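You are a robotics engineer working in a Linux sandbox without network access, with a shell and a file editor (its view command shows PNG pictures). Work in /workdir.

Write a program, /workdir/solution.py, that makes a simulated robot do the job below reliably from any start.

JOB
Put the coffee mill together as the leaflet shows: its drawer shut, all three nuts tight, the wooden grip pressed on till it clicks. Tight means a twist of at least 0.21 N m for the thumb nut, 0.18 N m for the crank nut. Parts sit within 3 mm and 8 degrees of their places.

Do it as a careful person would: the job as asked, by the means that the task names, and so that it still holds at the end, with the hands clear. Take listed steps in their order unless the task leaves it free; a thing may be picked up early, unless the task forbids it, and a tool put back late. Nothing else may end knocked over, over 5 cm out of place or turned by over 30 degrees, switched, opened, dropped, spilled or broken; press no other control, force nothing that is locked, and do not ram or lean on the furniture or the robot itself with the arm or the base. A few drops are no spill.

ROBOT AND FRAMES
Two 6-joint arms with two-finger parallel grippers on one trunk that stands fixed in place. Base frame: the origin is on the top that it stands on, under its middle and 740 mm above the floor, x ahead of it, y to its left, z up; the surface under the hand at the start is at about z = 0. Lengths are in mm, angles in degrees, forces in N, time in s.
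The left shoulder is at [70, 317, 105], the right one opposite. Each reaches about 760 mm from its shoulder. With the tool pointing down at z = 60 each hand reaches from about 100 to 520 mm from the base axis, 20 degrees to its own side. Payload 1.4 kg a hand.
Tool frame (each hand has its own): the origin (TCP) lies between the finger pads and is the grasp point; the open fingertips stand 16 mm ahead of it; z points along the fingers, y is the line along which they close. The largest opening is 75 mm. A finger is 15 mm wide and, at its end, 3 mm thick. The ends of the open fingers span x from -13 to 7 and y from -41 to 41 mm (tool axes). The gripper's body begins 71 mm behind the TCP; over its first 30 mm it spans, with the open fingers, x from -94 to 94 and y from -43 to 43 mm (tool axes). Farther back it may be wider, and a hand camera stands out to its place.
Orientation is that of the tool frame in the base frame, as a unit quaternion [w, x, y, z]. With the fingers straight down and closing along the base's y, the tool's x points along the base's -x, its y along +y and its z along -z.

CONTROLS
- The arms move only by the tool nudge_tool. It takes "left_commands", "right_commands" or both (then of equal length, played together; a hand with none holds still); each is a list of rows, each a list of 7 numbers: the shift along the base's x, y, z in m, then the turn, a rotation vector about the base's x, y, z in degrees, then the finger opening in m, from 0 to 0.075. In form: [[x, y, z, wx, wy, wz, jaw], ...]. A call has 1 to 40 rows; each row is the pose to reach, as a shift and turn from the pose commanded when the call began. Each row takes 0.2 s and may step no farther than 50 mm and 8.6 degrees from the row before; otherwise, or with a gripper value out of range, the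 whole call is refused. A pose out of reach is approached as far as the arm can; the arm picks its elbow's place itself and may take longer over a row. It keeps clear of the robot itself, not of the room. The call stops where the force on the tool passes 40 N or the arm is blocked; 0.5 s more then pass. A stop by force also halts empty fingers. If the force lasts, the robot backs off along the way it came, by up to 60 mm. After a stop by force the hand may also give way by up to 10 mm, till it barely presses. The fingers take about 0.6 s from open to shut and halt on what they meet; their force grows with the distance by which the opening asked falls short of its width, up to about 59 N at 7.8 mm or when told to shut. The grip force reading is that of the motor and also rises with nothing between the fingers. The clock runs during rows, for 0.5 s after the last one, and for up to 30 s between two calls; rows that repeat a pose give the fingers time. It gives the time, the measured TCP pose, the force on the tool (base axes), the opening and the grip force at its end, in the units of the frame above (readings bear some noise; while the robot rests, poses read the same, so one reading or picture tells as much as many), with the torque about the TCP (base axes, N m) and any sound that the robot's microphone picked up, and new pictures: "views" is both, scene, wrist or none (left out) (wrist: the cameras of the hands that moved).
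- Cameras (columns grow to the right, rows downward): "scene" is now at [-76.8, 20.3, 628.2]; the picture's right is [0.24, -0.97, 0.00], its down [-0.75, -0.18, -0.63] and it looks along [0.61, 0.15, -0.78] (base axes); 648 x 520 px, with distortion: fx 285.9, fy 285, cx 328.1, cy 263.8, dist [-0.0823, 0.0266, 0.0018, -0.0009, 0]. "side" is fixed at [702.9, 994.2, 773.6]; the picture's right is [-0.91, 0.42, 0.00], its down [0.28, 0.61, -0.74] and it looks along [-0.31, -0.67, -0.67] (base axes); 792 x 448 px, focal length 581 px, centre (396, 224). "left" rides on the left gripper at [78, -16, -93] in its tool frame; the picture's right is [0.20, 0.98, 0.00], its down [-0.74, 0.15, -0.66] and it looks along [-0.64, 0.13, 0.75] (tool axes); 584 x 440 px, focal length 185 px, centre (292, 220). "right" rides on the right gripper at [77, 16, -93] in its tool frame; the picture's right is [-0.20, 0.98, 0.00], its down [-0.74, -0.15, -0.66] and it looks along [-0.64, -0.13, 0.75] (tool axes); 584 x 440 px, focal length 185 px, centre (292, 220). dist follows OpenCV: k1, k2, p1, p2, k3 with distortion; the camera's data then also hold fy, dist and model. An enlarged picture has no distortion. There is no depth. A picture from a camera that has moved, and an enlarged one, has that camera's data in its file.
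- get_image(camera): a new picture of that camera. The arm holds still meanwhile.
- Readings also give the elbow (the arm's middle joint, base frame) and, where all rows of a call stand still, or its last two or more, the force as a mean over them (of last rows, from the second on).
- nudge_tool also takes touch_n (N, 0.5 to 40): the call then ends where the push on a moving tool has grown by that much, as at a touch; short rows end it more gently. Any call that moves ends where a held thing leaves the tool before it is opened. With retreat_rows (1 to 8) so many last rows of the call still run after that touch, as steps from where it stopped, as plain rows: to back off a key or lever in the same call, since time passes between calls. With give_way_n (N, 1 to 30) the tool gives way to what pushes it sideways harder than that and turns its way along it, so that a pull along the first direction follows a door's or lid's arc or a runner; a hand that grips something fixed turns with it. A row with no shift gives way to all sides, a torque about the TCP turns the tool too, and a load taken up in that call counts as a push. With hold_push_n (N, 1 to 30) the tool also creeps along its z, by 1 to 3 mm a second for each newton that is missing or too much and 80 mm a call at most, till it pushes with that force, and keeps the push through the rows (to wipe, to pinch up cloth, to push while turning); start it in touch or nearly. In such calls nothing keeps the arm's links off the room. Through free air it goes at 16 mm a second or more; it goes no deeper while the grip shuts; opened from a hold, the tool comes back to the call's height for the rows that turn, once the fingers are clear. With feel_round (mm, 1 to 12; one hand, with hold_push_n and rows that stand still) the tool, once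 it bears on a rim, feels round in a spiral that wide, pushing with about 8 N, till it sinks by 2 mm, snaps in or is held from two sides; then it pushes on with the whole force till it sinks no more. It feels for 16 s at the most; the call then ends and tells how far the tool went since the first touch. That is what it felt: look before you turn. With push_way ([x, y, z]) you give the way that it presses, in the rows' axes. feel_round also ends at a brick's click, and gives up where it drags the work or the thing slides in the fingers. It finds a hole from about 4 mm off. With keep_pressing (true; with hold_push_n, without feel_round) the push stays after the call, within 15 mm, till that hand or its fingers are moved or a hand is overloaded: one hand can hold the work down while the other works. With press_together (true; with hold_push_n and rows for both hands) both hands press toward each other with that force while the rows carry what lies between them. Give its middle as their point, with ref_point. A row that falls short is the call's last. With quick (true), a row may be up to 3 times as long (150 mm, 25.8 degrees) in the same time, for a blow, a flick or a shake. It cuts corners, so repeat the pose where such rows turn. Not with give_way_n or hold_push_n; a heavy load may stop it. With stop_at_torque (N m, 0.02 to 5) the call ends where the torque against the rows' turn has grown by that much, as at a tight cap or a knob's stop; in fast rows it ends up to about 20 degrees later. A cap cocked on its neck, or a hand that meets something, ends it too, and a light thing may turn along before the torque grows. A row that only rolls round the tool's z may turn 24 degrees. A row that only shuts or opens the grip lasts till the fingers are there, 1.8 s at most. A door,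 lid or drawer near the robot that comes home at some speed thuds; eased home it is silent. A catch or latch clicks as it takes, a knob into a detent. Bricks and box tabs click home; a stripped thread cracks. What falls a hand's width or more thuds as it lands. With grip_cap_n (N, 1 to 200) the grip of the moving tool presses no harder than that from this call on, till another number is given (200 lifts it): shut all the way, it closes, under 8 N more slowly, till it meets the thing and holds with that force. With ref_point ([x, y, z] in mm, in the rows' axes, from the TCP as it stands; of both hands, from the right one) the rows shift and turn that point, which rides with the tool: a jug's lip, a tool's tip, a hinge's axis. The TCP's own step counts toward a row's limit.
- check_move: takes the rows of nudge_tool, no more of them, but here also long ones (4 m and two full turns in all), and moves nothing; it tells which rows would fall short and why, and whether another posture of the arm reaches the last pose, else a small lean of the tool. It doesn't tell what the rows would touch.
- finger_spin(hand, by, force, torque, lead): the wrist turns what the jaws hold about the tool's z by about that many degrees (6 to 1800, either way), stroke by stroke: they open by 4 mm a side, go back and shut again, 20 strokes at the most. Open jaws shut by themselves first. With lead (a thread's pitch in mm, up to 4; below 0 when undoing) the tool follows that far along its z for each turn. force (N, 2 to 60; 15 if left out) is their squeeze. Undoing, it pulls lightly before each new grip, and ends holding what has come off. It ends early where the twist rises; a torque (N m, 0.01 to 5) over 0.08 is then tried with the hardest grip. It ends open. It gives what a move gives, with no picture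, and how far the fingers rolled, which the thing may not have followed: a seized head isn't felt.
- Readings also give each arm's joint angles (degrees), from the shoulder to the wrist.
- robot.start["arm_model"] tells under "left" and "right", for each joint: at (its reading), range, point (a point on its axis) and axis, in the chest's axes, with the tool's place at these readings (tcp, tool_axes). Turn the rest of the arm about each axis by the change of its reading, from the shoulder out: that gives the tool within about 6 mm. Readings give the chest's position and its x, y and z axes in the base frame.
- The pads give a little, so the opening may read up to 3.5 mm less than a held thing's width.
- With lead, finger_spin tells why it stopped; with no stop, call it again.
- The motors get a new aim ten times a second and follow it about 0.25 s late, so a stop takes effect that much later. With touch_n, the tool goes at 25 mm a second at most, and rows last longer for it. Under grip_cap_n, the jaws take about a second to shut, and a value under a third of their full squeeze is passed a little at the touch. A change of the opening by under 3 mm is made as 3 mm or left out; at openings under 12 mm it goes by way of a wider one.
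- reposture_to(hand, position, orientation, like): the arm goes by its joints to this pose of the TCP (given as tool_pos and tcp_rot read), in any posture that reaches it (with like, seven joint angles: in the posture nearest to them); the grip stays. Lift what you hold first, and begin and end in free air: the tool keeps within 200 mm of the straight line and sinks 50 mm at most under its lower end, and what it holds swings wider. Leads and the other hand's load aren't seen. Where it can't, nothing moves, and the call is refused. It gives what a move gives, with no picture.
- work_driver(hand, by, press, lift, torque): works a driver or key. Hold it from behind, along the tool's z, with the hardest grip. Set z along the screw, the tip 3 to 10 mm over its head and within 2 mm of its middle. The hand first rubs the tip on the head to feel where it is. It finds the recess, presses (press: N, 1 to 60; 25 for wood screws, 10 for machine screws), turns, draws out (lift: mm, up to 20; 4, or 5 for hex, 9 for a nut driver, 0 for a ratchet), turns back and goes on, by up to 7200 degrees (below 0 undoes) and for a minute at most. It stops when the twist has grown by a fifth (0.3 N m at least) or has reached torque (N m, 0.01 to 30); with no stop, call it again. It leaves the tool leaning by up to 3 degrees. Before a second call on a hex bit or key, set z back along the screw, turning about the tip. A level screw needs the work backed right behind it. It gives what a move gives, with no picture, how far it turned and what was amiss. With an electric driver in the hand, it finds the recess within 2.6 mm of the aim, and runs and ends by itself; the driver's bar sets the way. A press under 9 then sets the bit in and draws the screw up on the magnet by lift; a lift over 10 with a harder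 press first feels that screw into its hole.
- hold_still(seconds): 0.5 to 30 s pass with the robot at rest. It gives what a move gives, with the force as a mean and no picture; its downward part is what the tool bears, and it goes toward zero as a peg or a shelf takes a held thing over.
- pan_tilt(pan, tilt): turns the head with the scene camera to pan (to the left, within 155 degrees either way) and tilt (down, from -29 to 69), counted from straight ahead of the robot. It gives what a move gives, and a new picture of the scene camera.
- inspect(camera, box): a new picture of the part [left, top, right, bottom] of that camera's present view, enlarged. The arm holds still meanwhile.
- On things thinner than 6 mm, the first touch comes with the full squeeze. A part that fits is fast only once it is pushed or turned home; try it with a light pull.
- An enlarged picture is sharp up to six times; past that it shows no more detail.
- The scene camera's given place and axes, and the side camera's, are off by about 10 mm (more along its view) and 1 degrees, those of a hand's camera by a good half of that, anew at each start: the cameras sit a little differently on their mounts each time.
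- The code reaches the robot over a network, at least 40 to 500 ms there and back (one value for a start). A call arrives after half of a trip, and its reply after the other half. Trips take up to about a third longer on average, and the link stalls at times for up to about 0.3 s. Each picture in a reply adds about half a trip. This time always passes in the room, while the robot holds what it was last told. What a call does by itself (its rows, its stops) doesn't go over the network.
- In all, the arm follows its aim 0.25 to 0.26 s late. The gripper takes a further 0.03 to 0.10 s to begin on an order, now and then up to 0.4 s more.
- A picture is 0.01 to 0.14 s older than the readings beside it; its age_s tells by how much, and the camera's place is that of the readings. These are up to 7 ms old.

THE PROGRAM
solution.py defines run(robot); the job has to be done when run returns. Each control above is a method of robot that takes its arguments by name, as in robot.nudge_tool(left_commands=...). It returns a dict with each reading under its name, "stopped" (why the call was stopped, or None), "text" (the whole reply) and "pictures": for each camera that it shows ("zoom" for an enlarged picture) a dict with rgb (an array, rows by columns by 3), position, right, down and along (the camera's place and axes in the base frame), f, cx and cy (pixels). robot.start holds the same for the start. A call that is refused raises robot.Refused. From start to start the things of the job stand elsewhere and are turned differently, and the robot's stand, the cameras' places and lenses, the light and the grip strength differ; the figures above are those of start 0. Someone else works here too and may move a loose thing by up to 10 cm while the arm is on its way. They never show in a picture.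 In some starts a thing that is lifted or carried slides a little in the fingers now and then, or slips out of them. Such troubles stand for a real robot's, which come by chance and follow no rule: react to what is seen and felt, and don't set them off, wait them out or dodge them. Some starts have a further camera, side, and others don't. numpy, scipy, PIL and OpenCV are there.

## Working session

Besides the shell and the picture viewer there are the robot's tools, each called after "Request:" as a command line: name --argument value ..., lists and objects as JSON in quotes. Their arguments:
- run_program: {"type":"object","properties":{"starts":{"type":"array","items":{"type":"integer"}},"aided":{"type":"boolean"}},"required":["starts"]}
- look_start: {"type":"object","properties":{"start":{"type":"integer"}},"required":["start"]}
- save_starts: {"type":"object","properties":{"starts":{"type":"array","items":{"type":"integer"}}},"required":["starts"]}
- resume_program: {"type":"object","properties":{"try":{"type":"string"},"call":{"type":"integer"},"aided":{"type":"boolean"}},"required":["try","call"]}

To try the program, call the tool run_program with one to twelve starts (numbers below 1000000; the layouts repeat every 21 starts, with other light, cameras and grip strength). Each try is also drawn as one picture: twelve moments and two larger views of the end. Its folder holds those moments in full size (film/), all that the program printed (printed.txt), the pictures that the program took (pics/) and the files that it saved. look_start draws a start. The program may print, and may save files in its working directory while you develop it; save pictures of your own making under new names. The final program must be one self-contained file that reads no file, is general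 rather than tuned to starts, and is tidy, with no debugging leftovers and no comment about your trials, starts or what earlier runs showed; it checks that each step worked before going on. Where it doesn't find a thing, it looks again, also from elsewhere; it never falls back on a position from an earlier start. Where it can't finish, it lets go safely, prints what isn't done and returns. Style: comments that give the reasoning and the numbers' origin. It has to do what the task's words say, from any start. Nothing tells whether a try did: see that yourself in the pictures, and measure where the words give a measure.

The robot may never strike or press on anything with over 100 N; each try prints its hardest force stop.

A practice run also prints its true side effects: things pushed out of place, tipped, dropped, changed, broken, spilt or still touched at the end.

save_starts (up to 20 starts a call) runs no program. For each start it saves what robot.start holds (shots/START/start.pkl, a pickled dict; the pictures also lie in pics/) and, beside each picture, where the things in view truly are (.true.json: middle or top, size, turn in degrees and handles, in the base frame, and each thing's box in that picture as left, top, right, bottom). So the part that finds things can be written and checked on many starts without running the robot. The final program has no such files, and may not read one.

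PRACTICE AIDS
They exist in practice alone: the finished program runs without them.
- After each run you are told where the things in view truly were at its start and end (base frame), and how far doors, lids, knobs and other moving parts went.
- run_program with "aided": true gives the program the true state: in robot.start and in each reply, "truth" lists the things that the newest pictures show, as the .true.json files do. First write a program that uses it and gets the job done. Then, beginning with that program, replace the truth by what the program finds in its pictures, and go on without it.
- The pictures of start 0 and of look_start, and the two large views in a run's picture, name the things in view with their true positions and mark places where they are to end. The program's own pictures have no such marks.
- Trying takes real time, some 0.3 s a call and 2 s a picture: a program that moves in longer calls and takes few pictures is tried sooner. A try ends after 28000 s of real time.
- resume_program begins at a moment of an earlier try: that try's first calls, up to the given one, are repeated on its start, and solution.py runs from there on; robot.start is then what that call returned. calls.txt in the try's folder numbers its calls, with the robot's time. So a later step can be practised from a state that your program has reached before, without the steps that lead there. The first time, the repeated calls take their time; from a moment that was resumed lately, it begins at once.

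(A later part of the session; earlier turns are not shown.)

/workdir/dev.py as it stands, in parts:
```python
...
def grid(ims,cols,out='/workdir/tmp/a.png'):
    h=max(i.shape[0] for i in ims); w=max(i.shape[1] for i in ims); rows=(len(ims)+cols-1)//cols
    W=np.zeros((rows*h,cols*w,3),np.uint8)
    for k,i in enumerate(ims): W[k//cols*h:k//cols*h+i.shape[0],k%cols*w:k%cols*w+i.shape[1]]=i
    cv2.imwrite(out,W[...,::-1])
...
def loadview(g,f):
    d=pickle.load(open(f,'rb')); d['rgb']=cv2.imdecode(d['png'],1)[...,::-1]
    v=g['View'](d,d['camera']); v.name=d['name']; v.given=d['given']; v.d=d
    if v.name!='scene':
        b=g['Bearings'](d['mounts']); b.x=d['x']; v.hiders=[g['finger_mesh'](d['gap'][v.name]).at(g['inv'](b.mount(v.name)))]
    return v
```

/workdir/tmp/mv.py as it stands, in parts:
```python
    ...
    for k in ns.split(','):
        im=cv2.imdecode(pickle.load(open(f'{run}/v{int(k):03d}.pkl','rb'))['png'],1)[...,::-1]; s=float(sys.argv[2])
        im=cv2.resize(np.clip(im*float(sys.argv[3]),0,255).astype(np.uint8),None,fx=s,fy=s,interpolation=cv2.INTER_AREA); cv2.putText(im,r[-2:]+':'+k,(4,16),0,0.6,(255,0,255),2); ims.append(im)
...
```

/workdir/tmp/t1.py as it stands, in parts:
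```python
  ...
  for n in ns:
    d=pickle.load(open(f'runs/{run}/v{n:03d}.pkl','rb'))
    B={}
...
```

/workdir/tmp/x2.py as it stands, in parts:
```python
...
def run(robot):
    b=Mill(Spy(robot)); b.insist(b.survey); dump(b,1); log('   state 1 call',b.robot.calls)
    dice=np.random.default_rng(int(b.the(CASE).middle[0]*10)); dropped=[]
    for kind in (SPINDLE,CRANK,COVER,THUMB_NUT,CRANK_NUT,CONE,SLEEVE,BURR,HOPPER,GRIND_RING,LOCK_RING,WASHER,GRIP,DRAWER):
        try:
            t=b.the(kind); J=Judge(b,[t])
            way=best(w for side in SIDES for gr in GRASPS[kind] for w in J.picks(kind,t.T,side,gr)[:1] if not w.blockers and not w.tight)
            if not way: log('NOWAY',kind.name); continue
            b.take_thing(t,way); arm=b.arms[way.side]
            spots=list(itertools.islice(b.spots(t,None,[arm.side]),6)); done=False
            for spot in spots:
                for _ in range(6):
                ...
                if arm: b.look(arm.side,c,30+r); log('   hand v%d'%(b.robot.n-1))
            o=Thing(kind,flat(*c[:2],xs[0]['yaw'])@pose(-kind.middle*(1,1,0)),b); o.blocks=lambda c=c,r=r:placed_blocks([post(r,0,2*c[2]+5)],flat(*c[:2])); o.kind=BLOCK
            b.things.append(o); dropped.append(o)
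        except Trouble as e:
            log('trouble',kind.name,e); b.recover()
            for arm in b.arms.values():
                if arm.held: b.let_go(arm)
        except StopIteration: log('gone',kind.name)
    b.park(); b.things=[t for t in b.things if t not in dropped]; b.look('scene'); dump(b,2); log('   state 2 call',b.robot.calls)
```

Request:
run_program --starts '[126,128,130,133,135,138,140,145]' --aided true

```text
start 126: the program ran to its end; ended at 151 s after 106 calls; force stops 0; side effects: none; picture: runs/043_start126/film.png
truly, at the start (base frame, mm): mill case middle [239.0, 362.0, 55.0], turned 117.0 degrees; grounds drawer middle [466.0, 395.0, 22.0], turned 44.0 degrees; outer burr middle [359.0, 520.0, 11.0], turned 119.0 degrees; steel spindle middle [468.0, 95.0, 81.0], turned -155.0 degrees; thrust washer middle [386.0, -47.0, 4.0], turned -94.0 degrees; cone burr middle [302.0, 76.0, 11.0], turned -43.0 degrees; spindle sleeve middle [301.0, 9.0, 14.0], turned 38.0 degrees; red hopper middle [612.0, 335.0, 29.0], turned -125.0 degrees; hopper cover middle [421.0, 269.0, 8.0], turned 24.0 degrees; notched grind ring middle [402.0, 165.0, 6.0], turned -106.0 degrees; lock ring middle [242.0, -20.0, 4.0], turned 123.0 degrees; crank arm middle [426.0, 609.0, 14.0], turned 11.0 degrees; thumb nut middle [286.0, 165.0, 8.0], turned 51.0 degrees; thumb nut middle [365.0, -146.0, 8.0], turned -68.0 degrees; crank nut middle [131.0, 175.0, 10.0], turned -128.0 degrees; wooden crank grip middle [168.0, 77.0, 13.0], turned 32.0 degrees
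truly, at the end (base frame, mm): mill case middle [239.0, 362.0, 55.0], turned 117.0 degrees; grounds drawer middle [466.0, 395.0, 22.0], turned 44.0 degrees; outer burr middle [359.0, 520.0, 11.0], turned 119.0 degrees; steel spindle middle [387.0, -171.0, 6.0], turned 116.0 degrees; thrust washer middle [386.0, -47.0, 4.0], turned -94.0 degrees; cone burr middle [302.0, 76.0, 11.0], turned -43.0 degrees; spindle sleeve middle [301.0, 9.0, 14.0], turned 38.0 degrees; red hopper middle [596.0, 335.0, 29.0], turned -122.0 degrees; hopper cover middle [421.0, 269.0, 8.0], turned 24.0 degrees; notched grind ring middle [402.0, 165.0, 6.0], turned -106.0 degrees; lock ring middle [242.0, -20.0, 4.0], turned 123.0 degrees; crank arm middle [318.0, 636.0, 14.0], turned 43.0 degrees; thumb nut middle [286.0, 165.0, 8.0], turned 51.0 degrees; thumb nut middle [363.0, -140.0, 8.0], turned -73.0 degrees; crank nut middle [131.0, 175.0, 10.0], turned -128.0 degrees; wooden crank grip middle [168.0, 77.0, 13.0], turned 32.0 degrees

start 128: the program ran to its end; ended at 174 s after 117 calls; force stops 0; side effects: none; picture: runs/043_start128/film.png
truly, at the start (base frame, mm): mill case middle [402.0, 71.0, 55.0], turned -177.0 degrees; grounds drawer middle [702.0, 110.0, 22.0], turned -66.0 degrees; outer burr middle [382.0, 298.0, 11.0], turned -168.0 degrees; steel spindle middle [206.0, -1.0, 81.0], turned 143.0 degrees; thrust washer middle [254.0, 171.0, 4.0], turned 23.0 degrees; cone burr middle [246.0, 301.0, 11.0], turned -80.0 degrees; spindle sleeve middle [377.0, -93.0, 14.0], turned 180.0 degrees; red hopper middle [589.0, -25.0, 29.0], turned 150.0 degrees; hopper cover middle [733.0, -40.0, 8.0], turned 177.0 degrees; notched grind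 ring middle [289.0, -137.0, 6.0], turned -75.0 degrees; lock ring middle [242.0, 79.0, 4.0], turned -148.0 degrees; crank arm middle [498.0, 212.0, 14.0], turned -151.0 degrees; thumb nut middle [97.0, 132.0, 8.0], turned -16.0 degrees; thumb nut middle [393.0, 220.0, 8.0], turned -179.0 degrees; crank nut middle [162.0, 78.0, 10.0], turned 168.0 degrees; wooden crank grip middle [266.0, -80.0, 13.0], turned -167.0 degrees
truly, at the end (base frame, mm): mill case middle [402.0, 71.0, 55.0], turned -177.0 degrees; grounds drawer middle [702.0, 110.0, 22.0], turned -66.0 degrees; outer burr middle [382.0, 298.0, 11.0], turned -168.0 degrees; steel spindle middle [137.0, 126.0, 6.0], turned 172.0 degrees; thrust washer middle [254.0, 171.0, 4.0], turned 23.0 degrees; cone burr middle [246.0, 301.0, 11.0], turned -80.0 degrees; spindle sleeve middle [377.0, -93.0, 14.0], turned 180.0 degrees; red hopper middle [575.0, -31.0, 29.0], turned 150.0 degrees; hopper cover middle [733.0, -40.0, 8.0], turned 177.0 degrees; notched grind ring middle [289.0, -137.0, 6.0], turned -75.0 degrees; lock ring middle [242.0, 79.0, 4.0], turned -148.0 degrees; crank arm middle [544.0, 258.0, 14.0], turned 163.0 degrees; thumb nut middle [97.0, 132.0, 8.0], turned -16.0 degrees; thumb nut middle [393.0, 220.0, 8.0], turned -179.0 degrees; crank nut middle [162.0, 78.0, 10.0], turned 168.0 degrees; wooden crank grip middle [267.0, -82.0, 13.0], turned -99.0 degrees

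start 130: the program ran to its end; ended at 160 s after 103 calls; force stops 0; side effects: none; picture: runs/043_start130/film.png
truly, at the start (base frame, mm): mill case middle [394.0, -4.0, 55.0], turned 174.0 degrees; grounds drawer middle [543.0, 97.0, 22.0], turned -179.0 degrees; outer burr middle [582.0, 200.0, 11.0], turned -170.0 degrees; steel spindle middle [205.0, -73.0, 81.0], turned -179.0 degrees; thrust washer middle [286.0, -125.0, 4.0], turned 162.0 degrees; cone burr middle [139.0, -15.0, 11.0], turned 51.0 degrees; spindle sleeve middle [370.0, 109.0, 14.0], turned -57.0 degrees; red hopper middle [594.0, -140.0, 29.0], turned 173.0 degrees; hopper cover middle [731.0, -59.0, 8.0], turned 7.0 degrees; notched grind ring middle [263.0, 11.0, 6.0], turned 91.0 degrees; lock ring middle [170.0, -240.0, 4.0], turned -85.0 degrees; crank arm middle [720.0, 83.0, 14.0], turned 141.0 degrees; thumb nut middle [456.0, 176.0, 8.0], turned 157.0 degrees; thumb nut middle [318.0, 203.0, 8.0], turned 25.0 degrees; crank nut middle [143.0, -103.0, 10.0], turned 87.0 degrees; wooden crank grip middle [279.0, -293.0, 13.0], turned -5.0 degrees
truly, at the end (base frame, mm): mill case middle [394.0, -4.0, 55.0], turned 174.0 degrees; grounds drawer middle [545.0, 97.0, 22.0], turned 180.0 degrees; outer burr middle [582.0, 200.0, 11.0], turned -170.0 degrees; steel spindle middle [181.0, 173.0, 6.0], turned -80.0 degrees; thrust washer middle [286.0, -125.0, 4.0], turned 162.0 degrees; cone burr middle [139.0, -15.0, 11.0], turned 51.0 degrees; spindle sleeve middle [367.0, 116.0, 14.0], turned -55.0 degrees; red hopper middle [584.0, -124.0, 29.0], turned 172.0 degrees; hopper cover middle [731.0, -59.0, 8.0], turned 7.0 degrees; notched grind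 ring middle [263.0, 11.0, 6.0], turned 91.0 degrees; lock ring middle [170.0, -240.0, 4.0], turned -85.0 degrees; crank arm middle [720.0, 83.0, 14.0], turned 141.0 degrees; thumb nut middle [377.0, 93.0, 8.0], turned 51.0 degrees; thumb nut middle [318.0, 203.0, 8.0], turned 25.0 degrees; crank nut middle [143.0, -103.0, 10.0], turned 87.0 degrees; wooden crank grip middle [279.0, -293.0, 13.0], turned -5.0 degrees

start 133: the program ran to its end; ended at 193 s after 104 calls; force stops 0; side effects: none; picture: runs/043_start133/film.png
truly, at the start (base frame, mm): mill case middle [395.0, 175.0, 55.0], turned -140.0 degrees; grounds drawer middle [643.0, 490.0, 22.0], turned 24.0 degrees; outer burr middle [370.0, 315.0, 11.0], turned -133.0 degrees; steel spindle middle [317.0, 53.0, 81.0], turned -150.0 degrees; thrust washer middle [271.0, 246.0, 4.0], turned -33.0 degrees; cone burr middle [506.0, 77.0, 11.0], turned -84.0 degrees; spindle sleeve middle [202.0, 64.0, 14.0], turned -77.0 degrees; red hopper middle [537.0, 348.0, 29.0], turned -162.0 degrees; hopper cover middle [375.0, 437.0, 8.0], turned -72.0 degrees; notched grind ring middle [165.0, -76.0, 6.0], turned -120.0 degrees; lock ring middle [297.0, -57.0, 4.0], turned -68.0 degrees; crank arm middle [194.0, 274.0, 14.0], turned 57.0 degrees; thumb nut middle [429.0, -144.0, 8.0], turned 15.0 degrees; thumb nut middle [276.0, 357.0, 8.0], turned 168.0 degrees; crank nut middle [181.0, 142.0, 10.0], turned -148.0 degrees; wooden crank grip middle [442.0, 54.0, 13.0], turned 138.0 degrees
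truly, at the end (base frame, mm): mill case middle [395.0, 175.0, 55.0], turned -140.0 degrees; grounds drawer middle [643.0, 490.0, 22.0], turned 24.0 degrees; outer burr middle [370.0, 315.0, 11.0], turned -133.0 degrees; steel spindle middle [218.0, 8.0, 6.0], turned -149.0 degrees; thrust washer middle [271.0, 246.0, 4.0], turned -33.0 degrees; cone burr middle [506.0, 77.0, 11.0], turned -84.0 degrees; spindle sleeve middle [202.0, 64.0, 14.0], turned -77.0 degrees; red hopper middle [525.0, 349.0, 29.0], turned -163.0 degrees; hopper cover middle [375.0, 437.0, 8.0], turned -72.0 degrees; notched grind ring middle [165.0, -76.0, 6.0], turned -120.0 degrees; lock ring middle [297.0, -57.0, 4.0], turned -68.0 degrees; crank arm middle [249.0, 513.0, 14.0], turned 51.0 degrees; thumb nut middle [429.0, -144.0, 8.0], turned 15.0 degrees; thumb nut middle [276.0, 357.0, 8.0], turned 168.0 degrees; crank nut middle [181.0, 142.0, 10.0], turned -148.0 degrees; wooden crank grip middle [442.0, 54.0, 13.0], turned 138.0 degrees

start 135: the program ran to its end; ended at 177 s after 118 calls; force stops 0; side effects: none; picture: runs/043_start135/film.png
truly, at the start (base frame, mm): mill case middle [344.0, 211.0, 55.0], turned -92.0 degrees; grounds drawer middle [435.0, 556.0, 22.0], turned 119.0 degrees; outer burr middle [286.0, 517.0, 11.0], turned 43.0 degrees; steel spindle middle [323.0, 60.0, 81.0], turned -59.0 degrees; thrust washer middle [384.0, -198.0, 4.0], turned -103.0 degrees; cone burr middle [180.0, 214.0, 11.0], turned 69.0 degrees; spindle sleeve middle [521.0, -182.0, 14.0], turned 24.0 degrees; red hopper middle [374.0, 386.0, 29.0], turned -91.0 degrees; hopper cover middle [477.0, 213.0, 8.0], turned 173.0 degrees; notched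 grind ring middle [247.0, -57.0, 6.0], turned 13.0 degrees; lock ring middle [149.0, -15.0, 4.0], turned -77.0 degrees; crank arm middle [199.0, 408.0, 14.0], turned 151.0 degrees; thumb nut middle [406.0, -118.0, 8.0], turned -20.0 degrees; thumb nut middle [209.0, 37.0, 8.0], turned 120.0 degrees; crank nut middle [184.0, 114.0, 10.0], turned 58.0 degrees; wooden crank grip middle [492.0, 83.0, 13.0], turned 141.0 degrees
truly, at the end (base frame, mm): mill case middle [344.0, 211.0, 55.0], turned -92.0 degrees; grounds drawer middle [435.0, 556.0, 22.0], turned 119.0 degrees; outer burr middle [286.0, 517.0, 11.0], turned 43.0 degrees; steel spindle middle [418.0, -73.0, 6.0], turned 100.0 degrees; thrust washer middle [384.0, -198.0, 4.0], turned -103.0 degrees; cone burr middle [180.0, 214.0, 11.0], turned 69.0 degrees; spindle sleeve middle [521.0, -182.0, 14.0], turned 24.0 degrees; red hopper middle [364.0, 384.0, 29.0], turned -93.0 degrees; hopper cover middle [477.0, 213.0, 8.0], turned 173.0 degrees; notched grind ring middle [247.0, -57.0, 6.0], turned 13.0 degrees; lock ring middle [149.0, -15.0, 4.0], turned -77.0 degrees; crank arm middle [220.0, 665.0, 14.0], turned -108.0 degrees; thumb nut middle [406.0, -118.0, 8.0], turned -20.0 degrees; thumb nut middle [209.0, 37.0, 8.0], turned 120.0 degrees; crank nut middle [184.0, 114.0, 10.0], turned 58.0 degrees; wooden crank grip middle [492.0, 83.0, 13.0], turned 141.0 degrees

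start 138: the program ran to its end; ended at 165 s after 98 calls; force stops 0; side effects: none; picture: runs/043_start138/film.png
truly, at the start (base frame, mm): mill case middle [429.0, 130.0, 55.0], turned 91.0 degrees; grounds drawer middle [190.0, 404.0, 22.0], turned -150.0 degrees; outer burr middle [199.0, 6.0, 11.0], turned 73.0 degrees; steel spindle middle [397.0, -18.0, 81.0], turned -92.0 degrees; thrust washer middle [436.0, -161.0, 4.0], turned 46.0 degrees; cone burr middle [468.0, -114.0, 11.0], turned -5.0 degrees; spindle sleeve middle [333.0, -64.0, 14.0], turned 165.0 degrees; red hopper middle [431.0, 394.0, 29.0], turned -99.0 degrees; hopper cover middle [181.0, 203.0, 8.0], turned 48.0 degrees; notched grind ring middle [295.0, -139.0, 6.0], turned -165.0 degrees; lock ring middle [204.0, -266.0, 4.0], turned -38.0 degrees; crank arm middle [287.0, 45.0, 14.0], turned 114.0 degrees; thumb nut middle [494.0, -65.0, 8.0], turned -151.0 degrees; thumb nut middle [414.0, -93.0, 8.0], turned 101.0 degrees; crank nut middle [360.0, -144.0, 10.0], turned -161.0 degrees; wooden crank grip middle [207.0, -68.0, 13.0], turned -86.0 degrees
truly, at the end (base frame, mm): mill case middle [429.0, 130.0, 55.0], turned 91.0 degrees; grounds drawer middle [190.0, 404.0, 22.0], turned -150.0 degrees; outer burr middle [170.0, 55.0, 11.0], turned 67.0 degrees; steel spindle middle [99.0, 22.0, 6.0], turned -170.0 degrees; thrust washer middle [436.0, -161.0, 4.0], turned 46.0 degrees; cone burr middle [468.0, -114.0, 11.0], turned -5.0 degrees; spindle sleeve middle [333.0, -64.0, 14.0], turned 165.0 degrees; red hopper middle [405.0, 384.0, 29.0], turned -102.0 degrees; hopper cover middle [181.0, 203.0, 8.0], turned 48.0 degrees; notched grind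 ring middle [295.0, -139.0, 6.0], turned -165.0 degrees; lock ring middle [204.0, -266.0, 4.0], turned -38.0 degrees; crank arm middle [292.0, 93.0, 14.0], turned 77.0 degrees; thumb nut middle [494.0, -65.0, 8.0], turned -151.0 degrees; thumb nut middle [414.0, -93.0, 8.0], turned 101.0 degrees; crank nut middle [360.0, -144.0, 10.0], turned -161.0 degrees; wooden crank grip middle [207.0, -68.0, 13.0], turned -86.0 degrees

start 140: the program ran to its end; ended at 146 s after 96 calls; force stops 0; side effects: none; picture: runs/043_start140/film.png
truly, at the start (base frame, mm): mill case middle [461.0, -56.0, 55.0], turned -174.0 degrees; grounds drawer middle [610.0, -14.0, 22.0], turned 175.0 degrees; outer burr middle [400.0, 90.0, 11.0], turned -110.0 degrees; steel spindle middle [320.0, -128.0, 81.0], turned -173.0 degrees; thrust washer middle [215.0, -124.0, 4.0], turned -105.0 degrees; cone burr middle [169.0, 64.0, 11.0], turned 147.0 degrees; spindle sleeve middle [78.0, -30.0, 14.0], turned 52.0 degrees; red hopper middle [785.0, 76.0, 29.0], turned 79.0 degrees; hopper cover middle [722.0, -80.0, 8.0], turned -78.0 degrees; notched grind ring middle [237.0, -306.0, 6.0], turned -37.0 degrees; lock ring middle [249.0, -62.0, 4.0], turned 6.0 degrees; crank arm middle [571.0, 165.0, 14.0], turned 100.0 degrees; thumb nut middle [272.0, -9.0, 8.0], turned 127.0 degrees; thumb nut middle [191.0, -18.0, 8.0], turned -125.0 degrees; crank nut middle [405.0, 204.0, 10.0], turned -145.0 degrees; wooden crank grip middle [518.0, 69.0, 13.0], turned -124.0 degrees
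truly, at the end (base frame, mm): mill case middle [461.0, -56.0, 55.0], turned -174.0 degrees; grounds drawer middle [602.0, -16.0, 22.0], turned 175.0 degrees; outer burr middle [400.0, 90.0, 11.0], turned -110.0 degrees; steel spindle middle [114.0, -48.0, 6.0], turned -168.0 degrees; thrust washer middle [215.0, -124.0, 4.0], turned -105.0 degrees; cone burr middle [169.0, 64.0, 11.0], turned 147.0 degrees; spindle sleeve middle [78.0, -30.0, 14.0], turned 52.0 degrees; red hopper middle [785.0, 76.0, 29.0], turned 79.0 degrees; hopper cover middle [722.0, -80.0, 8.0], turned -78.0 degrees; notched grind ring middle [237.0, -306.0, 6.0], turned -37.0 degrees; lock ring middle [249.0, -62.0, 4.0], turned 6.0 degrees; crank arm middle [545.0, 260.0, 14.0], turned -166.0 degrees; thumb nut middle [272.0, -9.0, 8.0], turned 127.0 degrees; thumb nut middle [191.0, -18.0, 8.0], turned -125.0 degrees; crank nut middle [405.0, 204.0, 10.0], turned -145.0 degrees; wooden crank grip middle [518.0, 69.0, 13.0], turned -124.0 degrees

start 145: the program ran to its end; ended at 147 s after 93 calls; force stops 0; side effects: none; picture: runs/043_start145/film.png
truly, at the start (base frame, mm): mill case middle [457.0, -55.0, 55.0], turned -178.0 degrees; grounds drawer middle [594.0, -28.0, 22.0], turned -180.0 degrees; outer burr middle [469.0, -193.0, 11.0], turned 167.0 degrees; steel spindle middle [260.0, -118.0, 81.0], turned 154.0 degrees; thrust washer middle [389.0, 221.0, 4.0], turned 38.0 degrees; cone burr middle [380.0, 54.0, 11.0], turned 111.0 degrees; spindle sleeve middle [79.0, -18.0, 14.0], turned 17.0 degrees; red hopper middle [730.0, -160.0, 29.0], turned -35.0 degrees; hopper cover middle [720.0, 15.0, 8.0], turned -161.0 degrees; notched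 grind ring middle [285.0, 123.0, 6.0], turned -30.0 degrees; lock ring middle [232.0, -206.0, 4.0], turned -180.0 degrees; crank arm middle [564.0, 113.0, 14.0], turned -160.0 degrees; thumb nut middle [139.0, -172.0, 8.0], turned -159.0 degrees; thumb nut middle [563.0, -182.0, 8.0], turned 44.0 degrees; crank nut middle [306.0, 63.0, 10.0], turned -155.0 degrees; wooden crank grip middle [449.0, 53.0, 13.0], turned 178.0 degrees
truly, at the end (base frame, mm): mill case middle [457.0, -55.0, 55.0], turned -178.0 degrees; grounds drawer middle [594.0, -28.0, 22.0], turned -180.0 degrees; outer burr middle [469.0, -193.0, 11.0], turned 167.0 degrees; steel spindle middle [232.0, 64.0, 6.0], turned -155.0 degrees; thrust washer middle [389.0, 221.0, 4.0], turned 38.0 degrees; cone burr middle [380.0, 54.0, 11.0], turned 111.0 degrees; spindle sleeve middle [79.0, -18.0, 14.0], turned 17.0 degrees; red hopper middle [730.0, -160.0, 29.0], turned -35.0 degrees; hopper cover middle [720.0, 15.0, 8.0], turned -161.0 degrees; notched grind ring middle [285.0, 123.0, 6.0], turned -30.0 degrees; lock ring middle [232.0, -206.0, 4.0], turned -180.0 degrees; crank arm middle [644.0, 150.0, 8.0], turned -9.0 degrees; thumb nut middle [139.0, -172.0, 8.0], turned -159.0 degrees; thumb nut middle [563.0, -182.0, 8.0], turned 44.0 degrees; crank nut middle [306.0, 63.0, 10.0], turned -155.0 degrees; wooden crank grip middle [449.0, 53.0, 13.0], turned 178.0 degrees
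```

```bash
cd /workdir; grep -h "DROP\|NOWAY\|trouble" runs/043_start{126,145}/log.txt | cut -c1-150 | head -16; sed -i 's/    dice=np.random.default_rng(int/    b.missing=lambda:[]\n    dice=np.random.default_rng(int/; s/b.park(); b.things=\[t/b.park(); del b.missing; b.things=[t/; s/for kind in (SPINDLE,CRANK,COVER,THUMB_NUT,CRANK_NUT,CONE,SLEEVE,BURR,HOPPER,GRIND_RING,LOCK_RING,WASHER,GRIP,DRAWER)/for kind in (THUMB_NUT,CRANK_NUT,CONE,SLEEVE,COVER,BURR,GRIND_RING,LOCK_RING,WASHER,GRIP,CRANK,HOPPER,DRAWER)/' tmp/x2.py; ./mk tmp/x2.py; grep -c missing solution.py
```

```text
DROP spindle [ 465.  -124.3  173.1] [([387.0, -171.0, 6.0], 116.0, 92)] v40
DROP crank arm [344.3 653.8 170.5] [([318.0, 636.0, 14.0], 43.0, 0)] v45
NOWAY hopper cover
NOWAY thumb nut
NOWAY crank nut
NOWAY cone burr
NOWAY sleeve
NOWAY outer burr
DROP hopper [603.5 328.   57.4] [([596.0, 335.0, 29.0], -122.0, 0)] v49
NOWAY grind ring
NOWAY lock ring
NOWAY thrust washer
NOWAY wooden grip
NOWAY drawer
DROP spindle [191.8 -18.9 173. ] [([232.0, 64.0, 6.0], -155.0, 92)] v37
DROP crank arm [491.1 173.9 181.7] [([644.0, 150.0, 8.0], -9.0, 170)] v42
23
```

Request:
run_program --starts '[126,133,135,138,134,139]' --aided true

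```text
start 126: the program ran to its end; ended at 388 s after 231 calls; force stops 0; side effects: mill grind ring was dropped, not set down; mill crank was dropped, not set down; mill cover was dropped, not set down; picture: runs/044_start126/film.png
truly, at the start (base frame, mm): mill case middle [239.0, 362.0, 55.0], turned 117.0 degrees; grounds drawer middle [466.0, 395.0, 22.0], turned 44.0 degrees; outer burr middle [359.0, 520.0, 11.0], turned 119.0 degrees; steel spindle middle [468.0, 95.0, 81.0], turned -155.0 degrees; thrust washer middle [386.0, -47.0, 4.0], turned -94.0 degrees; cone burr middle [302.0, 76.0, 11.0], turned -43.0 degrees; spindle sleeve middle [301.0, 9.0, 14.0], turned 38.0 degrees; red hopper middle [612.0, 335.0, 29.0], turned -125.0 degrees; hopper cover middle [421.0, 269.0, 8.0], turned 24.0 degrees; notched grind ring middle [402.0, 165.0, 6.0], turned -106.0 degrees; lock ring middle [242.0, -20.0, 4.0], turned 123.0 degrees; crank arm middle [426.0, 609.0, 14.0], turned 11.0 degrees; thumb nut middle [286.0, 165.0, 8.0], turned 51.0 degrees; thumb nut middle [365.0, -146.0, 8.0], turned -68.0 degrees; crank nut middle [131.0, 175.0, 10.0], turned -128.0 degrees; wooden crank grip middle [168.0, 77.0, 13.0], turned 32.0 degrees
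truly, at the end (base frame, mm): mill case middle [239.0, 362.0, 55.0], turned 117.0 degrees; grounds drawer middle [459.0, 395.0, 22.0], turned 112.0 degrees; outer burr middle [357.0, 507.0, 11.0], turned 91.0 degrees; steel spindle middle [468.0, 95.0, 81.0], turned -155.0 degrees; thrust washer middle [355.0, -35.0, 4.0], turned -97.0 degrees; cone burr middle [466.0, 10.0, 11.0], turned 156.0 degrees; spindle sleeve middle [421.0, -44.0, 14.0], turned 51.0 degrees; red hopper middle [468.0, 602.0, 29.0], turned -89.0 degrees; hopper cover middle [435.0, 278.0, 8.0], turned 20.0 degrees; notched grind ring middle [391.0, 177.0, 6.0], turned -112.0 degrees; lock ring middle [239.0, -17.0, 4.0], turned -65.0 degrees; crank arm middle [436.0, 778.0, 12.0], turned -98.0 degrees; thumb nut middle [286.0, 165.0, 8.0], turned 51.0 degrees; thumb nut middle [485.0, -87.0, 8.0], turned -43.0 degrees; crank nut middle [131.0, 175.0, 10.0], turned -128.0 degrees; wooden crank grip middle [209.0, 222.0, 13.0], turned 20.0 degrees

start 133: the program ran to its end; ended at 406 s after 205 calls; force stops 0; side effects: mill crank nut was dropped, not set down; mill hopper was dropped, not set down; mill grind ring was dropped, not set down; picture: runs/044_start133/film.png
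truly, at the start (base frame, mm): mill case middle [395.0, 175.0, 55.0], turned -140.0 degrees; grounds drawer middle [643.0, 490.0, 22.0], turned 24.0 degrees; outer burr middle [370.0, 315.0, 11.0], turned -133.0 degrees; steel spindle middle [317.0, 53.0, 81.0], turned -150.0 degrees; thrust washer middle [271.0, 246.0, 4.0], turned -33.0 degrees; cone burr middle [506.0, 77.0, 11.0], turned -84.0 degrees; spindle sleeve middle [202.0, 64.0, 14.0], turned -77.0 degrees; red hopper middle [537.0, 348.0, 29.0], turned -162.0 degrees; hopper cover middle [375.0, 437.0, 8.0], turned -72.0 degrees; notched grind ring middle [165.0, -76.0, 6.0], turned -120.0 degrees; lock ring middle [297.0, -57.0, 4.0], turned -68.0 degrees; crank arm middle [194.0, 274.0, 14.0], turned 57.0 degrees; thumb nut middle [429.0, -144.0, 8.0], turned 15.0 degrees; thumb nut middle [276.0, 357.0, 8.0], turned 168.0 degrees; crank nut middle [181.0, 142.0, 10.0], turned -148.0 degrees; wooden crank grip middle [442.0, 54.0, 13.0], turned 138.0 degrees
truly, at the end (base frame, mm): mill case middle [395.0, 175.0, 55.0], turned -140.0 degrees; grounds drawer middle [643.0, 490.0, 22.0], turned 24.0 degrees; outer burr middle [376.0, 356.0, 11.0], turned -110.0 degrees; steel spindle middle [317.0, 53.0, 81.0], turned -150.0 degrees; thrust washer middle [425.0, 401.0, 4.0], turned -128.0 degrees; cone burr middle [531.0, 49.0, 11.0], turned -88.0 degrees; spindle sleeve middle [231.0, -11.0, 14.0], turned -76.0 degrees; red hopper middle [527.0, 337.0, 29.0], turned -159.0 degrees; hopper cover middle [325.0, 472.0, 8.0], turned -65.0 degrees; notched grind ring middle [191.0, -171.0, 6.0], turned -121.0 degrees; lock ring middle [440.0, 92.0, 4.0], turned 165.0 degrees; crank arm middle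 [127.0, -148.0, 14.0], turned -74.0 degrees; thumb nut middle [429.0, -144.0, 8.0], turned 15.0 degrees; thumb nut middle [367.0, 582.0, 8.0], turned 69.0 degrees; crank nut middle [137.0, 170.0, 10.0], turned 124.0 degrees; wooden crank grip middle [444.0, 56.0, 13.0], turned 67.0 degrees

start 135: the program ran to its end; ended at 369 s after 220 calls; force stops 0; side effects: none; picture: runs/044_start135/film.png
truly, at the start (base frame, mm): mill case middle [344.0, 211.0, 55.0], turned -92.0 degrees; grounds drawer middle [435.0, 556.0, 22.0], turned 119.0 degrees; outer burr middle [286.0, 517.0, 11.0], turned 43.0 degrees; steel spindle middle [323.0, 60.0, 81.0], turned -59.0 degrees; thrust washer middle [384.0, -198.0, 4.0], turned -103.0 degrees; cone burr middle [180.0, 214.0, 11.0], turned 69.0 degrees; spindle sleeve middle [521.0, -182.0, 14.0], turned 24.0 degrees; red hopper middle [374.0, 386.0, 29.0], turned -91.0 degrees; hopper cover middle [477.0, 213.0, 8.0], turned 173.0 degrees; notched grind ring middle [247.0, -57.0, 6.0], turned 13.0 degrees; lock ring middle [149.0, -15.0, 4.0], turned -77.0 degrees; crank arm middle [199.0, 408.0, 14.0], turned 151.0 degrees; thumb nut middle [406.0, -118.0, 8.0], turned -20.0 degrees; thumb nut middle [209.0, 37.0, 8.0], turned 120.0 degrees; crank nut middle [184.0, 114.0, 10.0], turned 58.0 degrees; wooden crank grip middle [492.0, 83.0, 13.0], turned 141.0 degrees
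truly, at the end (base frame, mm): mill case middle [344.0, 211.0, 55.0], turned -92.0 degrees; grounds drawer middle [435.0, 556.0, 22.0], turned 119.0 degrees; outer burr middle [303.0, 540.0, 11.0], turned 43.0 degrees; steel spindle middle [323.0, 60.0, 81.0], turned -59.0 degrees; thrust washer middle [494.0, -143.0, 4.0], turned -36.0 degrees; cone burr middle [87.0, 183.0, 11.0], turned 46.0 degrees; spindle sleeve middle [477.0, -199.0, 9.0], turned -74.0 degrees; red hopper middle [408.0, 453.0, 29.0], turned -116.0 degrees; hopper cover middle [496.0, 269.0, 8.0], turned -163.0 degrees; notched grind ring middle [235.0, -59.0, 6.0], turned 46.0 degrees; lock ring middle [198.0, -224.0, 4.0], turned 110.0 degrees; crank arm middle [270.0, 716.0, 14.0], turned -74.0 degrees; thumb nut middle [397.0, -94.0, 8.0], turned -18.0 degrees; thumb nut middle [209.0, 37.0, 8.0], turned 120.0 degrees; crank nut middle [168.0, 105.0, 10.0], turned 67.0 degrees; wooden crank grip middle [492.0, 83.0, 13.0], turned 141.0 degrees

start 138: the program ran to its end; ended at 440 s after 241 calls; force stops 0; side effects: mill grind ring was dropped, not set down; mill crank was dropped, not set down; mill hopper was dropped, not set down; mill crank nut was dropped, not set down; picture: runs/044_start138/film.png
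truly, at the start (base frame, mm): mill case middle [429.0, 130.0, 55.0], turned 91.0 degrees; grounds drawer middle [190.0, 404.0, 22.0], turned -150.0 degrees; outer burr middle [199.0, 6.0, 11.0], turned 73.0 degrees; steel spindle middle [397.0, -18.0, 81.0], turned -92.0 degrees; thrust washer middle [436.0, -161.0, 4.0], turned 46.0 degrees; cone burr middle [468.0, -114.0, 11.0], turned -5.0 degrees; spindle sleeve middle [333.0, -64.0, 14.0], turned 165.0 degrees; red hopper middle [431.0, 394.0, 29.0], turned -99.0 degrees; hopper cover middle [181.0, 203.0, 8.0], turned 48.0 degrees; notched grind ring middle [295.0, -139.0, 6.0], turned -165.0 degrees; lock ring middle [204.0, -266.0, 4.0], turned -38.0 degrees; crank arm middle [287.0, 45.0, 14.0], turned 114.0 degrees; thumb nut middle [494.0, -65.0, 8.0], turned -151.0 degrees; thumb nut middle [414.0, -93.0, 8.0], turned 101.0 degrees; crank nut middle [360.0, -144.0, 10.0], turned -161.0 degrees; wooden crank grip middle [207.0, -68.0, 13.0], turned -86.0 degrees
truly, at the end (base frame, mm): mill case middle [429.0, 130.0, 55.0], turned 91.0 degrees; grounds drawer middle [184.0, 506.0, 22.0], turned -124.0 degrees; outer burr middle [199.0, 111.0, 11.0], turned -123.0 degrees; steel spindle middle [397.0, -18.0, 81.0], turned -92.0 degrees; thrust washer middle [496.0, -22.0, 4.0], turned -55.0 degrees; cone burr middle [457.0, -312.0, 11.0], turned 134.0 degrees; spindle sleeve middle [148.0, -84.0, 9.0], turned -174.0 degrees; red hopper middle [494.0, 335.0, 29.0], turned -107.0 degrees; hopper cover middle [320.0, 482.0, 8.0], turned 83.0 degrees; notched grind ring middle [285.0, -63.0, 6.0], turned -105.0 degrees; lock ring middle [506.0, -383.0, 4.0], turned 52.0 degrees; crank arm middle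 [223.0, -145.0, 14.0], turned -71.0 degrees; thumb nut middle [501.0, -64.0, 8.0], turned -159.0 degrees; thumb nut middle [424.0, -247.0, 8.0], turned 80.0 degrees; crank nut middle [420.0, -200.0, 10.0], turned -180.0 degrees; wooden crank grip middle [120.0, -233.0, 13.0], turned 69.0 degrees

start 134: the program ran to its end; ended at 406 s after 236 calls; force stops 0; side effects: mill drawer was dropped, not set down; mill crank was dropped, not set down; mill hopper was dropped, not set down; mill grind ring was dropped, not set down; mill cover was dropped, not set down; mill ring burr was dropped, not set down; picture: runs/044_start134/film.png
truly, at the start (base frame, mm): mill case middle [365.0, 121.0, 55.0], turned 21.0 degrees; grounds drawer middle [501.0, 230.0, 22.0], turned -141.0 degrees; outer burr middle [488.0, 360.0, 11.0], turned -44.0 degrees; steel spindle middle [332.0, -49.0, 81.0], turned -135.0 degrees; thrust washer middle [335.0, 314.0, 4.0], turned -102.0 degrees; cone burr middle [197.0, 152.0, 11.0], turned -93.0 degrees; spindle sleeve middle [239.0, 182.0, 14.0], turned 39.0 degrees; red hopper middle [592.0, 80.0, 29.0], turned -118.0 degrees; hopper cover middle [270.0, 344.0, 8.0], turned 142.0 degrees; notched grind ring middle [251.0, -89.0, 6.0], turned 0.0 degrees; lock ring middle [183.0, -191.0, 4.0], turned 46.0 degrees; crank arm middle [447.0, 437.0, 14.0], turned -83.0 degrees; thumb nut middle [353.0, -132.0, 8.0], turned 39.0 degrees; thumb nut middle [414.0, -90.0, 8.0], turned 34.0 degrees; crank nut middle [117.0, 15.0, 10.0], turned 167.0 degrees; wooden crank grip middle [508.0, -10.0, 13.0], turned 90.0 degrees
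truly, at the end (base frame, mm): mill case middle [365.0, 121.0, 55.0], turned 21.0 degrees; grounds drawer middle [704.0, 225.0, 22.0], turned -167.0 degrees; outer burr middle [300.0, 410.0, 11.0], turned -116.0 degrees; steel spindle middle [332.0, -49.0, 81.0], turned -135.0 degrees; thrust washer middle [715.0, 367.0, 4.0], turned -69.0 degrees; cone burr middle [197.0, 152.0, 11.0], turned -93.0 degrees; spindle sleeve middle [241.0, 156.0, 9.0], turned 112.0 degrees; red hopper middle [230.0, -203.0, 29.0], turned -151.0 degrees; hopper cover middle [490.0, 483.0, 8.0], turned 81.0 degrees; notched grind ring middle [230.0, -5.0, 6.0], turned 15.0 degrees; lock ring middle [388.0, -273.0, 4.0], turned 162.0 degrees; crank arm middle [400.0, 553.0, 14.0], turned -157.0 degrees; thumb nut middle [364.0, -176.0, 8.0], turned 33.0 degrees; thumb nut middle [414.0, -90.0, 8.0], turned 34.0 degrees; crank nut middle [117.0, 15.0, 10.0], turned 167.0 degrees; wooden crank grip middle [478.0, 347.0, 13.0], turned 53.0 degrees

start 139: the program ran to its end; ended at 484 s after 244 calls; force stops 0; side effects: mill hopper was dropped, not set down; mill crank was dropped, not set down; mill grind ring was dropped, not set down; mill ring burr was dropped, not set down; mill crank nut was dropped, not set down; picture: runs/044_start139/film.png
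truly, at the start (base frame, mm): mill case middle [348.0, 288.0, 55.0], turned -135.0 degrees; grounds drawer middle [540.0, 315.0, 22.0], turned -132.0 degrees; outer burr middle [339.0, 437.0, 11.0], turned -32.0 degrees; steel spindle middle [253.0, 190.0, 81.0], turned -139.0 degrees; thrust washer middle [408.0, 84.0, 4.0], turned -47.0 degrees; cone burr middle [442.0, 199.0, 11.0], turned 55.0 degrees; spindle sleeve middle [296.0, 40.0, 14.0], turned -130.0 degrees; red hopper middle [562.0, 491.0, 29.0], turned 4.0 degrees; hopper cover middle [232.0, 568.0, 8.0], turned 107.0 degrees; notched grind ring middle [340.0, -47.0, 6.0], turned 134.0 degrees; lock ring middle [131.0, 128.0, 4.0], turned 63.0 degrees; crank arm middle [217.0, 332.0, 14.0], turned -108.0 degrees; thumb nut middle [139.0, -9.0, 8.0], turned -131.0 degrees; thumb nut middle [419.0, 154.0, 8.0], turned 62.0 degrees; crank nut middle [306.0, 131.0, 10.0], turned -130.0 degrees; wooden crank grip middle [145.0, 230.0, 13.0], turned -35.0 degrees
truly, at the end (base frame, mm): mill case middle [348.0, 288.0, 55.0], turned -135.0 degrees; grounds drawer middle [344.0, 698.0, 22.0], turned -36.0 degrees; outer burr middle [513.0, 564.0, 11.0], turned -67.0 degrees; steel spindle middle [253.0, 190.0, 81.0], turned -139.0 degrees; thrust washer middle [506.0, 10.0, 4.0], turned 167.0 degrees; cone burr middle [550.0, -16.0, 12.0], turned 123.0 degrees; spindle sleeve middle [218.0, 143.0, 14.0], turned -129.0 degrees; red hopper middle [468.0, 456.0, 29.0], turned 7.0 degrees; hopper cover middle [196.0, 581.0, 8.0], turned 110.0 degrees; notched grind ring middle [342.0, -41.0, 19.0], turned 131.0 degrees; lock ring middle [318.0, 67.0, 13.0], turned 48.0 degrees; crank arm middle [333.0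, 512.0, 14.0], turned -145.0 degrees; thumb nut middle [139.0, -9.0, 8.0], turned -131.0 degrees; thumb nut middle [247.0, 140.0, 15.0], turned 157.0 degrees; crank nut middle [215.0, 56.0, 10.0], turned 72.0 degrees; wooden crank grip middle [145.0, 230.0, 13.0], turned -35.0 degrees
```

```bash
cd /workdir; for r in runs/044_*; do grep -h -A2 "DROP" $r/log.txt | grep "DROP\|scene v\|hand v" | tr '\n' ' ' | sed 's/DROP/\n/g' | sed -E "s/ +/ /g; s/\.0//g; s/^/${r##*start} /"; echo; done | grep "\[" | sort -k2,3 -s | cut -c1-130; grep -h "state 2" runs/044_*/log.txt
```

```text
126  cone burr [368.8 75.4 179.8] [([466, 10, 11], 156, 105)] v43 scene v44 hand v45 
133  cone burr [422.7 -44.6 185.4] [([531, 49, 11], -88, 0)] v49 scene v50 
135  cone burr [ 118.8 -101.8 184.5] [([87, 183, 11], 46, 105)] v47 scene v48 hand v49 
138  cone burr [ 470.4 -325.5 145.2] [([458, -322, 11], -112, 105)] v43 scene v44 hand v45 
139  cone burr [449.5 -67.7 175.4] [([550, -16, 12], 123, 87)] v51 scene v52 hand v53 
126  crank arm [318.2 628.9 193. ] [([436, 778, 12], -98, 90)] v78 scene v79 hand v80 
133  crank arm [114.4 -76.3 134.2] [([127, -148, 14], -74, 0)] v75 scene v76 
134  crank arm [366.3 549.7 177.6] [([400, 553, 14], -157, 0)] v82 scene v83 
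135  crank arm [189.3 598.3 134.1] [([270, 716, 14], -74, 0)] v78 scene v79 
138  crank arm [191.8 0.1 190.9] [([223, -145, 14], -71, 0)] v82 scene v83 
139  crank arm [312.9 499.5 174. ] [([333, 512, 14], -145, 0)] v84 scene v85 
133  crank nut [141.7 133.8 156. ] [([137, 170, 10], 124, 180)] v44 scene v45 hand v46 
138  crank nut [ 346.1 -222.9 152.3] [([420, -200, 10], -180, 0)] v39 scene v40 
139  crank nut [218.8 55.6 136.6] [([215, 56, 10], 72, 180)] v46 scene v47 hand v48 
139  drawer [320.3 681.2 136.9] [([344, 698, 22], -36, 0)] v93 scene v94 
126  drawer [475.8 396.1 122.4] [([459, 395, 22], 112, 0)] v88 scene v89 
134  drawer [555.9 224.2 188.2] [([704, 225, 22], -167, 0)] v90 scene v91 
126  grind ring [392.2 173. 164.6] [([391, 177, 6], -112, 0)] v60 scene v61 
133  grind ring [166.5 -82.3 171.8] [([191, -171, 6], -121, 0)] v62 scene v63 
134  grind ring [219.6 -18.5 155.2] [([230, -5, 6], 15, 0)] v63 scene v64 
135  grind ring [241.5 -80. 175.3] [([235, -59, 6], 46, 180)] v63 scene v64 hand v65 
138  grind ring [294.2 -81.3 153.1] [([285, -63, 6], -105, 180)] v62 scene v63 hand v64 
139  grind ring [344.6 -46.2 178.3] [([342, -41, 19], 131, 90)] v69 scene v70 hand v71 
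134  hopper [ 221.2 -160.2 195.6] [([230, -203, 29], -151, 0)] v86 scene v87 
135  hopper [344.2 402.4 133.1] [([408, 453, 29], -116, 0)] v82 scene v83 
138  hopper [419.7 351.8 175.2] [([494, 335, 29], -107, 91)] v86 scene v87 hand v88 
139  hopper [471.8 454. 161.9] [([468, 456, 29], 7, 0)] v88 scene v89 
126  hopper [501.9 582.2 123.3] [([468, 602, 29], -89, 91)] v83 scene v84 hand v85 
133  hopper [545.5 325.7 167.4] [([527, 337, 29], -159, 0)] v79 scene v80 
126  hopper cover [422.8 275.6 127.5] [([435, 278, 8], 20, 0)] v52 scene v53 
134  hopper cover [348.5 430.6 177. ] [([490, 483, 8], 81, 180)] v53 scene v54 hand v55 
138  hopper cover [319.9 480.7 140.5] [([320, 482, 8], 83, 0)] v53 scene v54 
139  hopper cover [189.5 577.7 137.1] [([196, 581, 8], 110, 0)] v60 scene v61 
126  lock ring [245.2 -34.1 195.5] [([239, -17, 4], -65, 180)] v64 scene v65 hand v66 
133  lock ring [299.9 -67.2 181. ] [([440, 92, 4], 165, 0)] v66 scene v67 
134  lock ring [ 371.1 -273. 177.8] [([388, -273, 4], 162, 180)] v67 scene v68 hand v69 
135  lock ring [144.9 -33.8 133.3] [([198, -224, 4], 110, 180)] v68 scene v69 hand v70 
138  lock ring [ 374.9 -326. 202.5] [([506, -383, 4], 52, 180)] v67 scene v68 hand v69 
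139  lock ring [319.8 71.9 176. ] [([318, 67, 13], 48, 90)] v74 scene v75 hand v76 
126  outer burr [368. 503.5 132.2] [([357, 507, 11], 91, 0)] v56 scene v57 
133  outer burr [394.1 350.8 140.8] [([376, 356, 11], -110, 0)] v58 scene v59 
134  outer burr [343.6 427.7 147.9] [([300, 410, 11], -116, 180)] v58 scene v59 hand v60 
135  outer burr [295. 530.3 152.3] [([303, 540, 11], 43, 0)] v59 scene v60 
138  outer burr [167.5 31.1 145.9] [([199, 111, 11], -123, 180)] v57 scene v58 hand v59 
139  outer burr [349.3 479.4 164.7] [([513, 564, 11], -67, 180)] v64 scene v65 hand v66 
135  sleeve [ 496.9 -197.4 152.8] [([477, -199, 9], -74, 90)] v52 scene v53 hand v54 
134  sleeve [193. 82.5 178.2] [([241, 156, 9], 112, 90)] v48 scene v49 hand v50 
138  sleeve [194.5 111.1 170.5] [([148, -84, 9], -174, 90)] v48 scene v49 hand v50 
133  sleeve [219.5 18.2 160.1] [([231, -11, 14], -76, 0)] v53 scene v54 
126  sleeve [318. 22.1 172.3] [([421, -44, 14], 51, 0)] v48 scene v49 
139  sleeve [321.8 41.8 147.7] [([218, 143, 14], -129, 0)] v56 scene v57 
126  thrust washer [348.7 -34.4 147.1] [([355, -35, 4], -97, 0)] v69 scene v70 
133  thrust washer [471.1 401.7 180.8] [([425, 401, 4], -128, 180)] v70 scene v71 hand v72 
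134  thrust washer [372.1 325.5 175.6] [([715, 367, 4], -69, 180)] v72 scene v73 hand v74 
135  thrust washer [ 373.1 -196.2 183.4] [([494, -143, 4], -36, 180)] v73 scene v74 hand v75 
138  thrust washer [ 374.7 -118.6 175.4] [([496, -22, 4], -55, 180)] v72 scene v73 hand v74 
139  thrust washer [426.2 67. 147.5] [([506, 10, 4], 167, 180)] v79 scene v80 hand v81 
126  thumb nut [ 376.6 -144.2 198.1] [([485, -87, 8], -43, 0)] v39 scene v40 
133  thumb nut [293.5 503.6 172.6] [([367, 582, 8], 69, 180)] v39 scene v40 hand v41 
134  thumb nut [ 367.8 -172.5 185.3] [([364, -176, 8], 33, 0)] v42 scene v43 
135  thumb nut [394.6 -97.1 146.9] [([397, -94, 8], -18, 0)] v42 scene v43 
138  thumb nut [ 419.1 -249.1 118.1] [([424, -247, 8], 80, 0)] v35 scene v36 
139  thumb nut [220.9 85.1 167.2] [([247, 140, 15], 157, 90)] v41 scene v42 hand v43 
126  wooden grip [162.9 69.8 134.8] [([209, 222, 13], 20, 86)] v73 scene v74 hand v75 
134  wooden grip [380.9 299.4 163. ] [([478, 347, 13], 53, 86)] v77 scene v78 hand v79 
138  wooden grip [189.1 2.7 149.9] [([229, -148, 13], -38, 86)] v77 scene v78 hand v79 
   state 2 call 231
   state 2 call 205
   state 2 call 236
   state 2 call 220
   state 2 call 241
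   state 2 call 244
```

```bash
cd /workdir && cat > tmp/crop.py <<'E'
"""crop.py cols size run:id:name ... : crops about a thing's true place"""
from tmp.fake import *
from dev import grid,loadview
cols,S=int(sys.argv[1]),int(sys.argv[2]); ims=[]
for a in sys.argv[3:]:
    run,i=a.split(':'); run=glob.glob(f'runs/{run}' if '_' in run else f'runs/044_start{run}')[0]
    for k in i.split(','):
        v=loadview(g,f'{run}/v{int(k):03d}.pkl'); h,w=v.rgb.shape[:2]; r=int(min(h,w)*0.36)
        im=cv2.resize(v.rgb[h//2-r:h//2+r,w//2-r:w//2+r],(S,S),interpolation=cv2.INTER_AREA).copy()
        cv2.putText(im,f'{run[-3:]}:{k}',(4,14),0,0.45,(255,255,0),1); ims.append(im)
grid(ims,cols)
E
./py tmp/crop.py 8 190 126:44,45 135:48,49 139:52,53 133:45,46 139:47,48 138:40 133:50 135:64,65 134:64 126:61 134:59,60 138:58,59 126:57 133:59 126:65,66 133:67 135:74,75 126:70 134:54,55 139:42,43 133:40,41 135:53,54 139:70,71,75,76 126:79,80,84,85 043_start145:43,44 043_start126:41,42; ls tmp/a.png
```

```text
tmp/a.png
```

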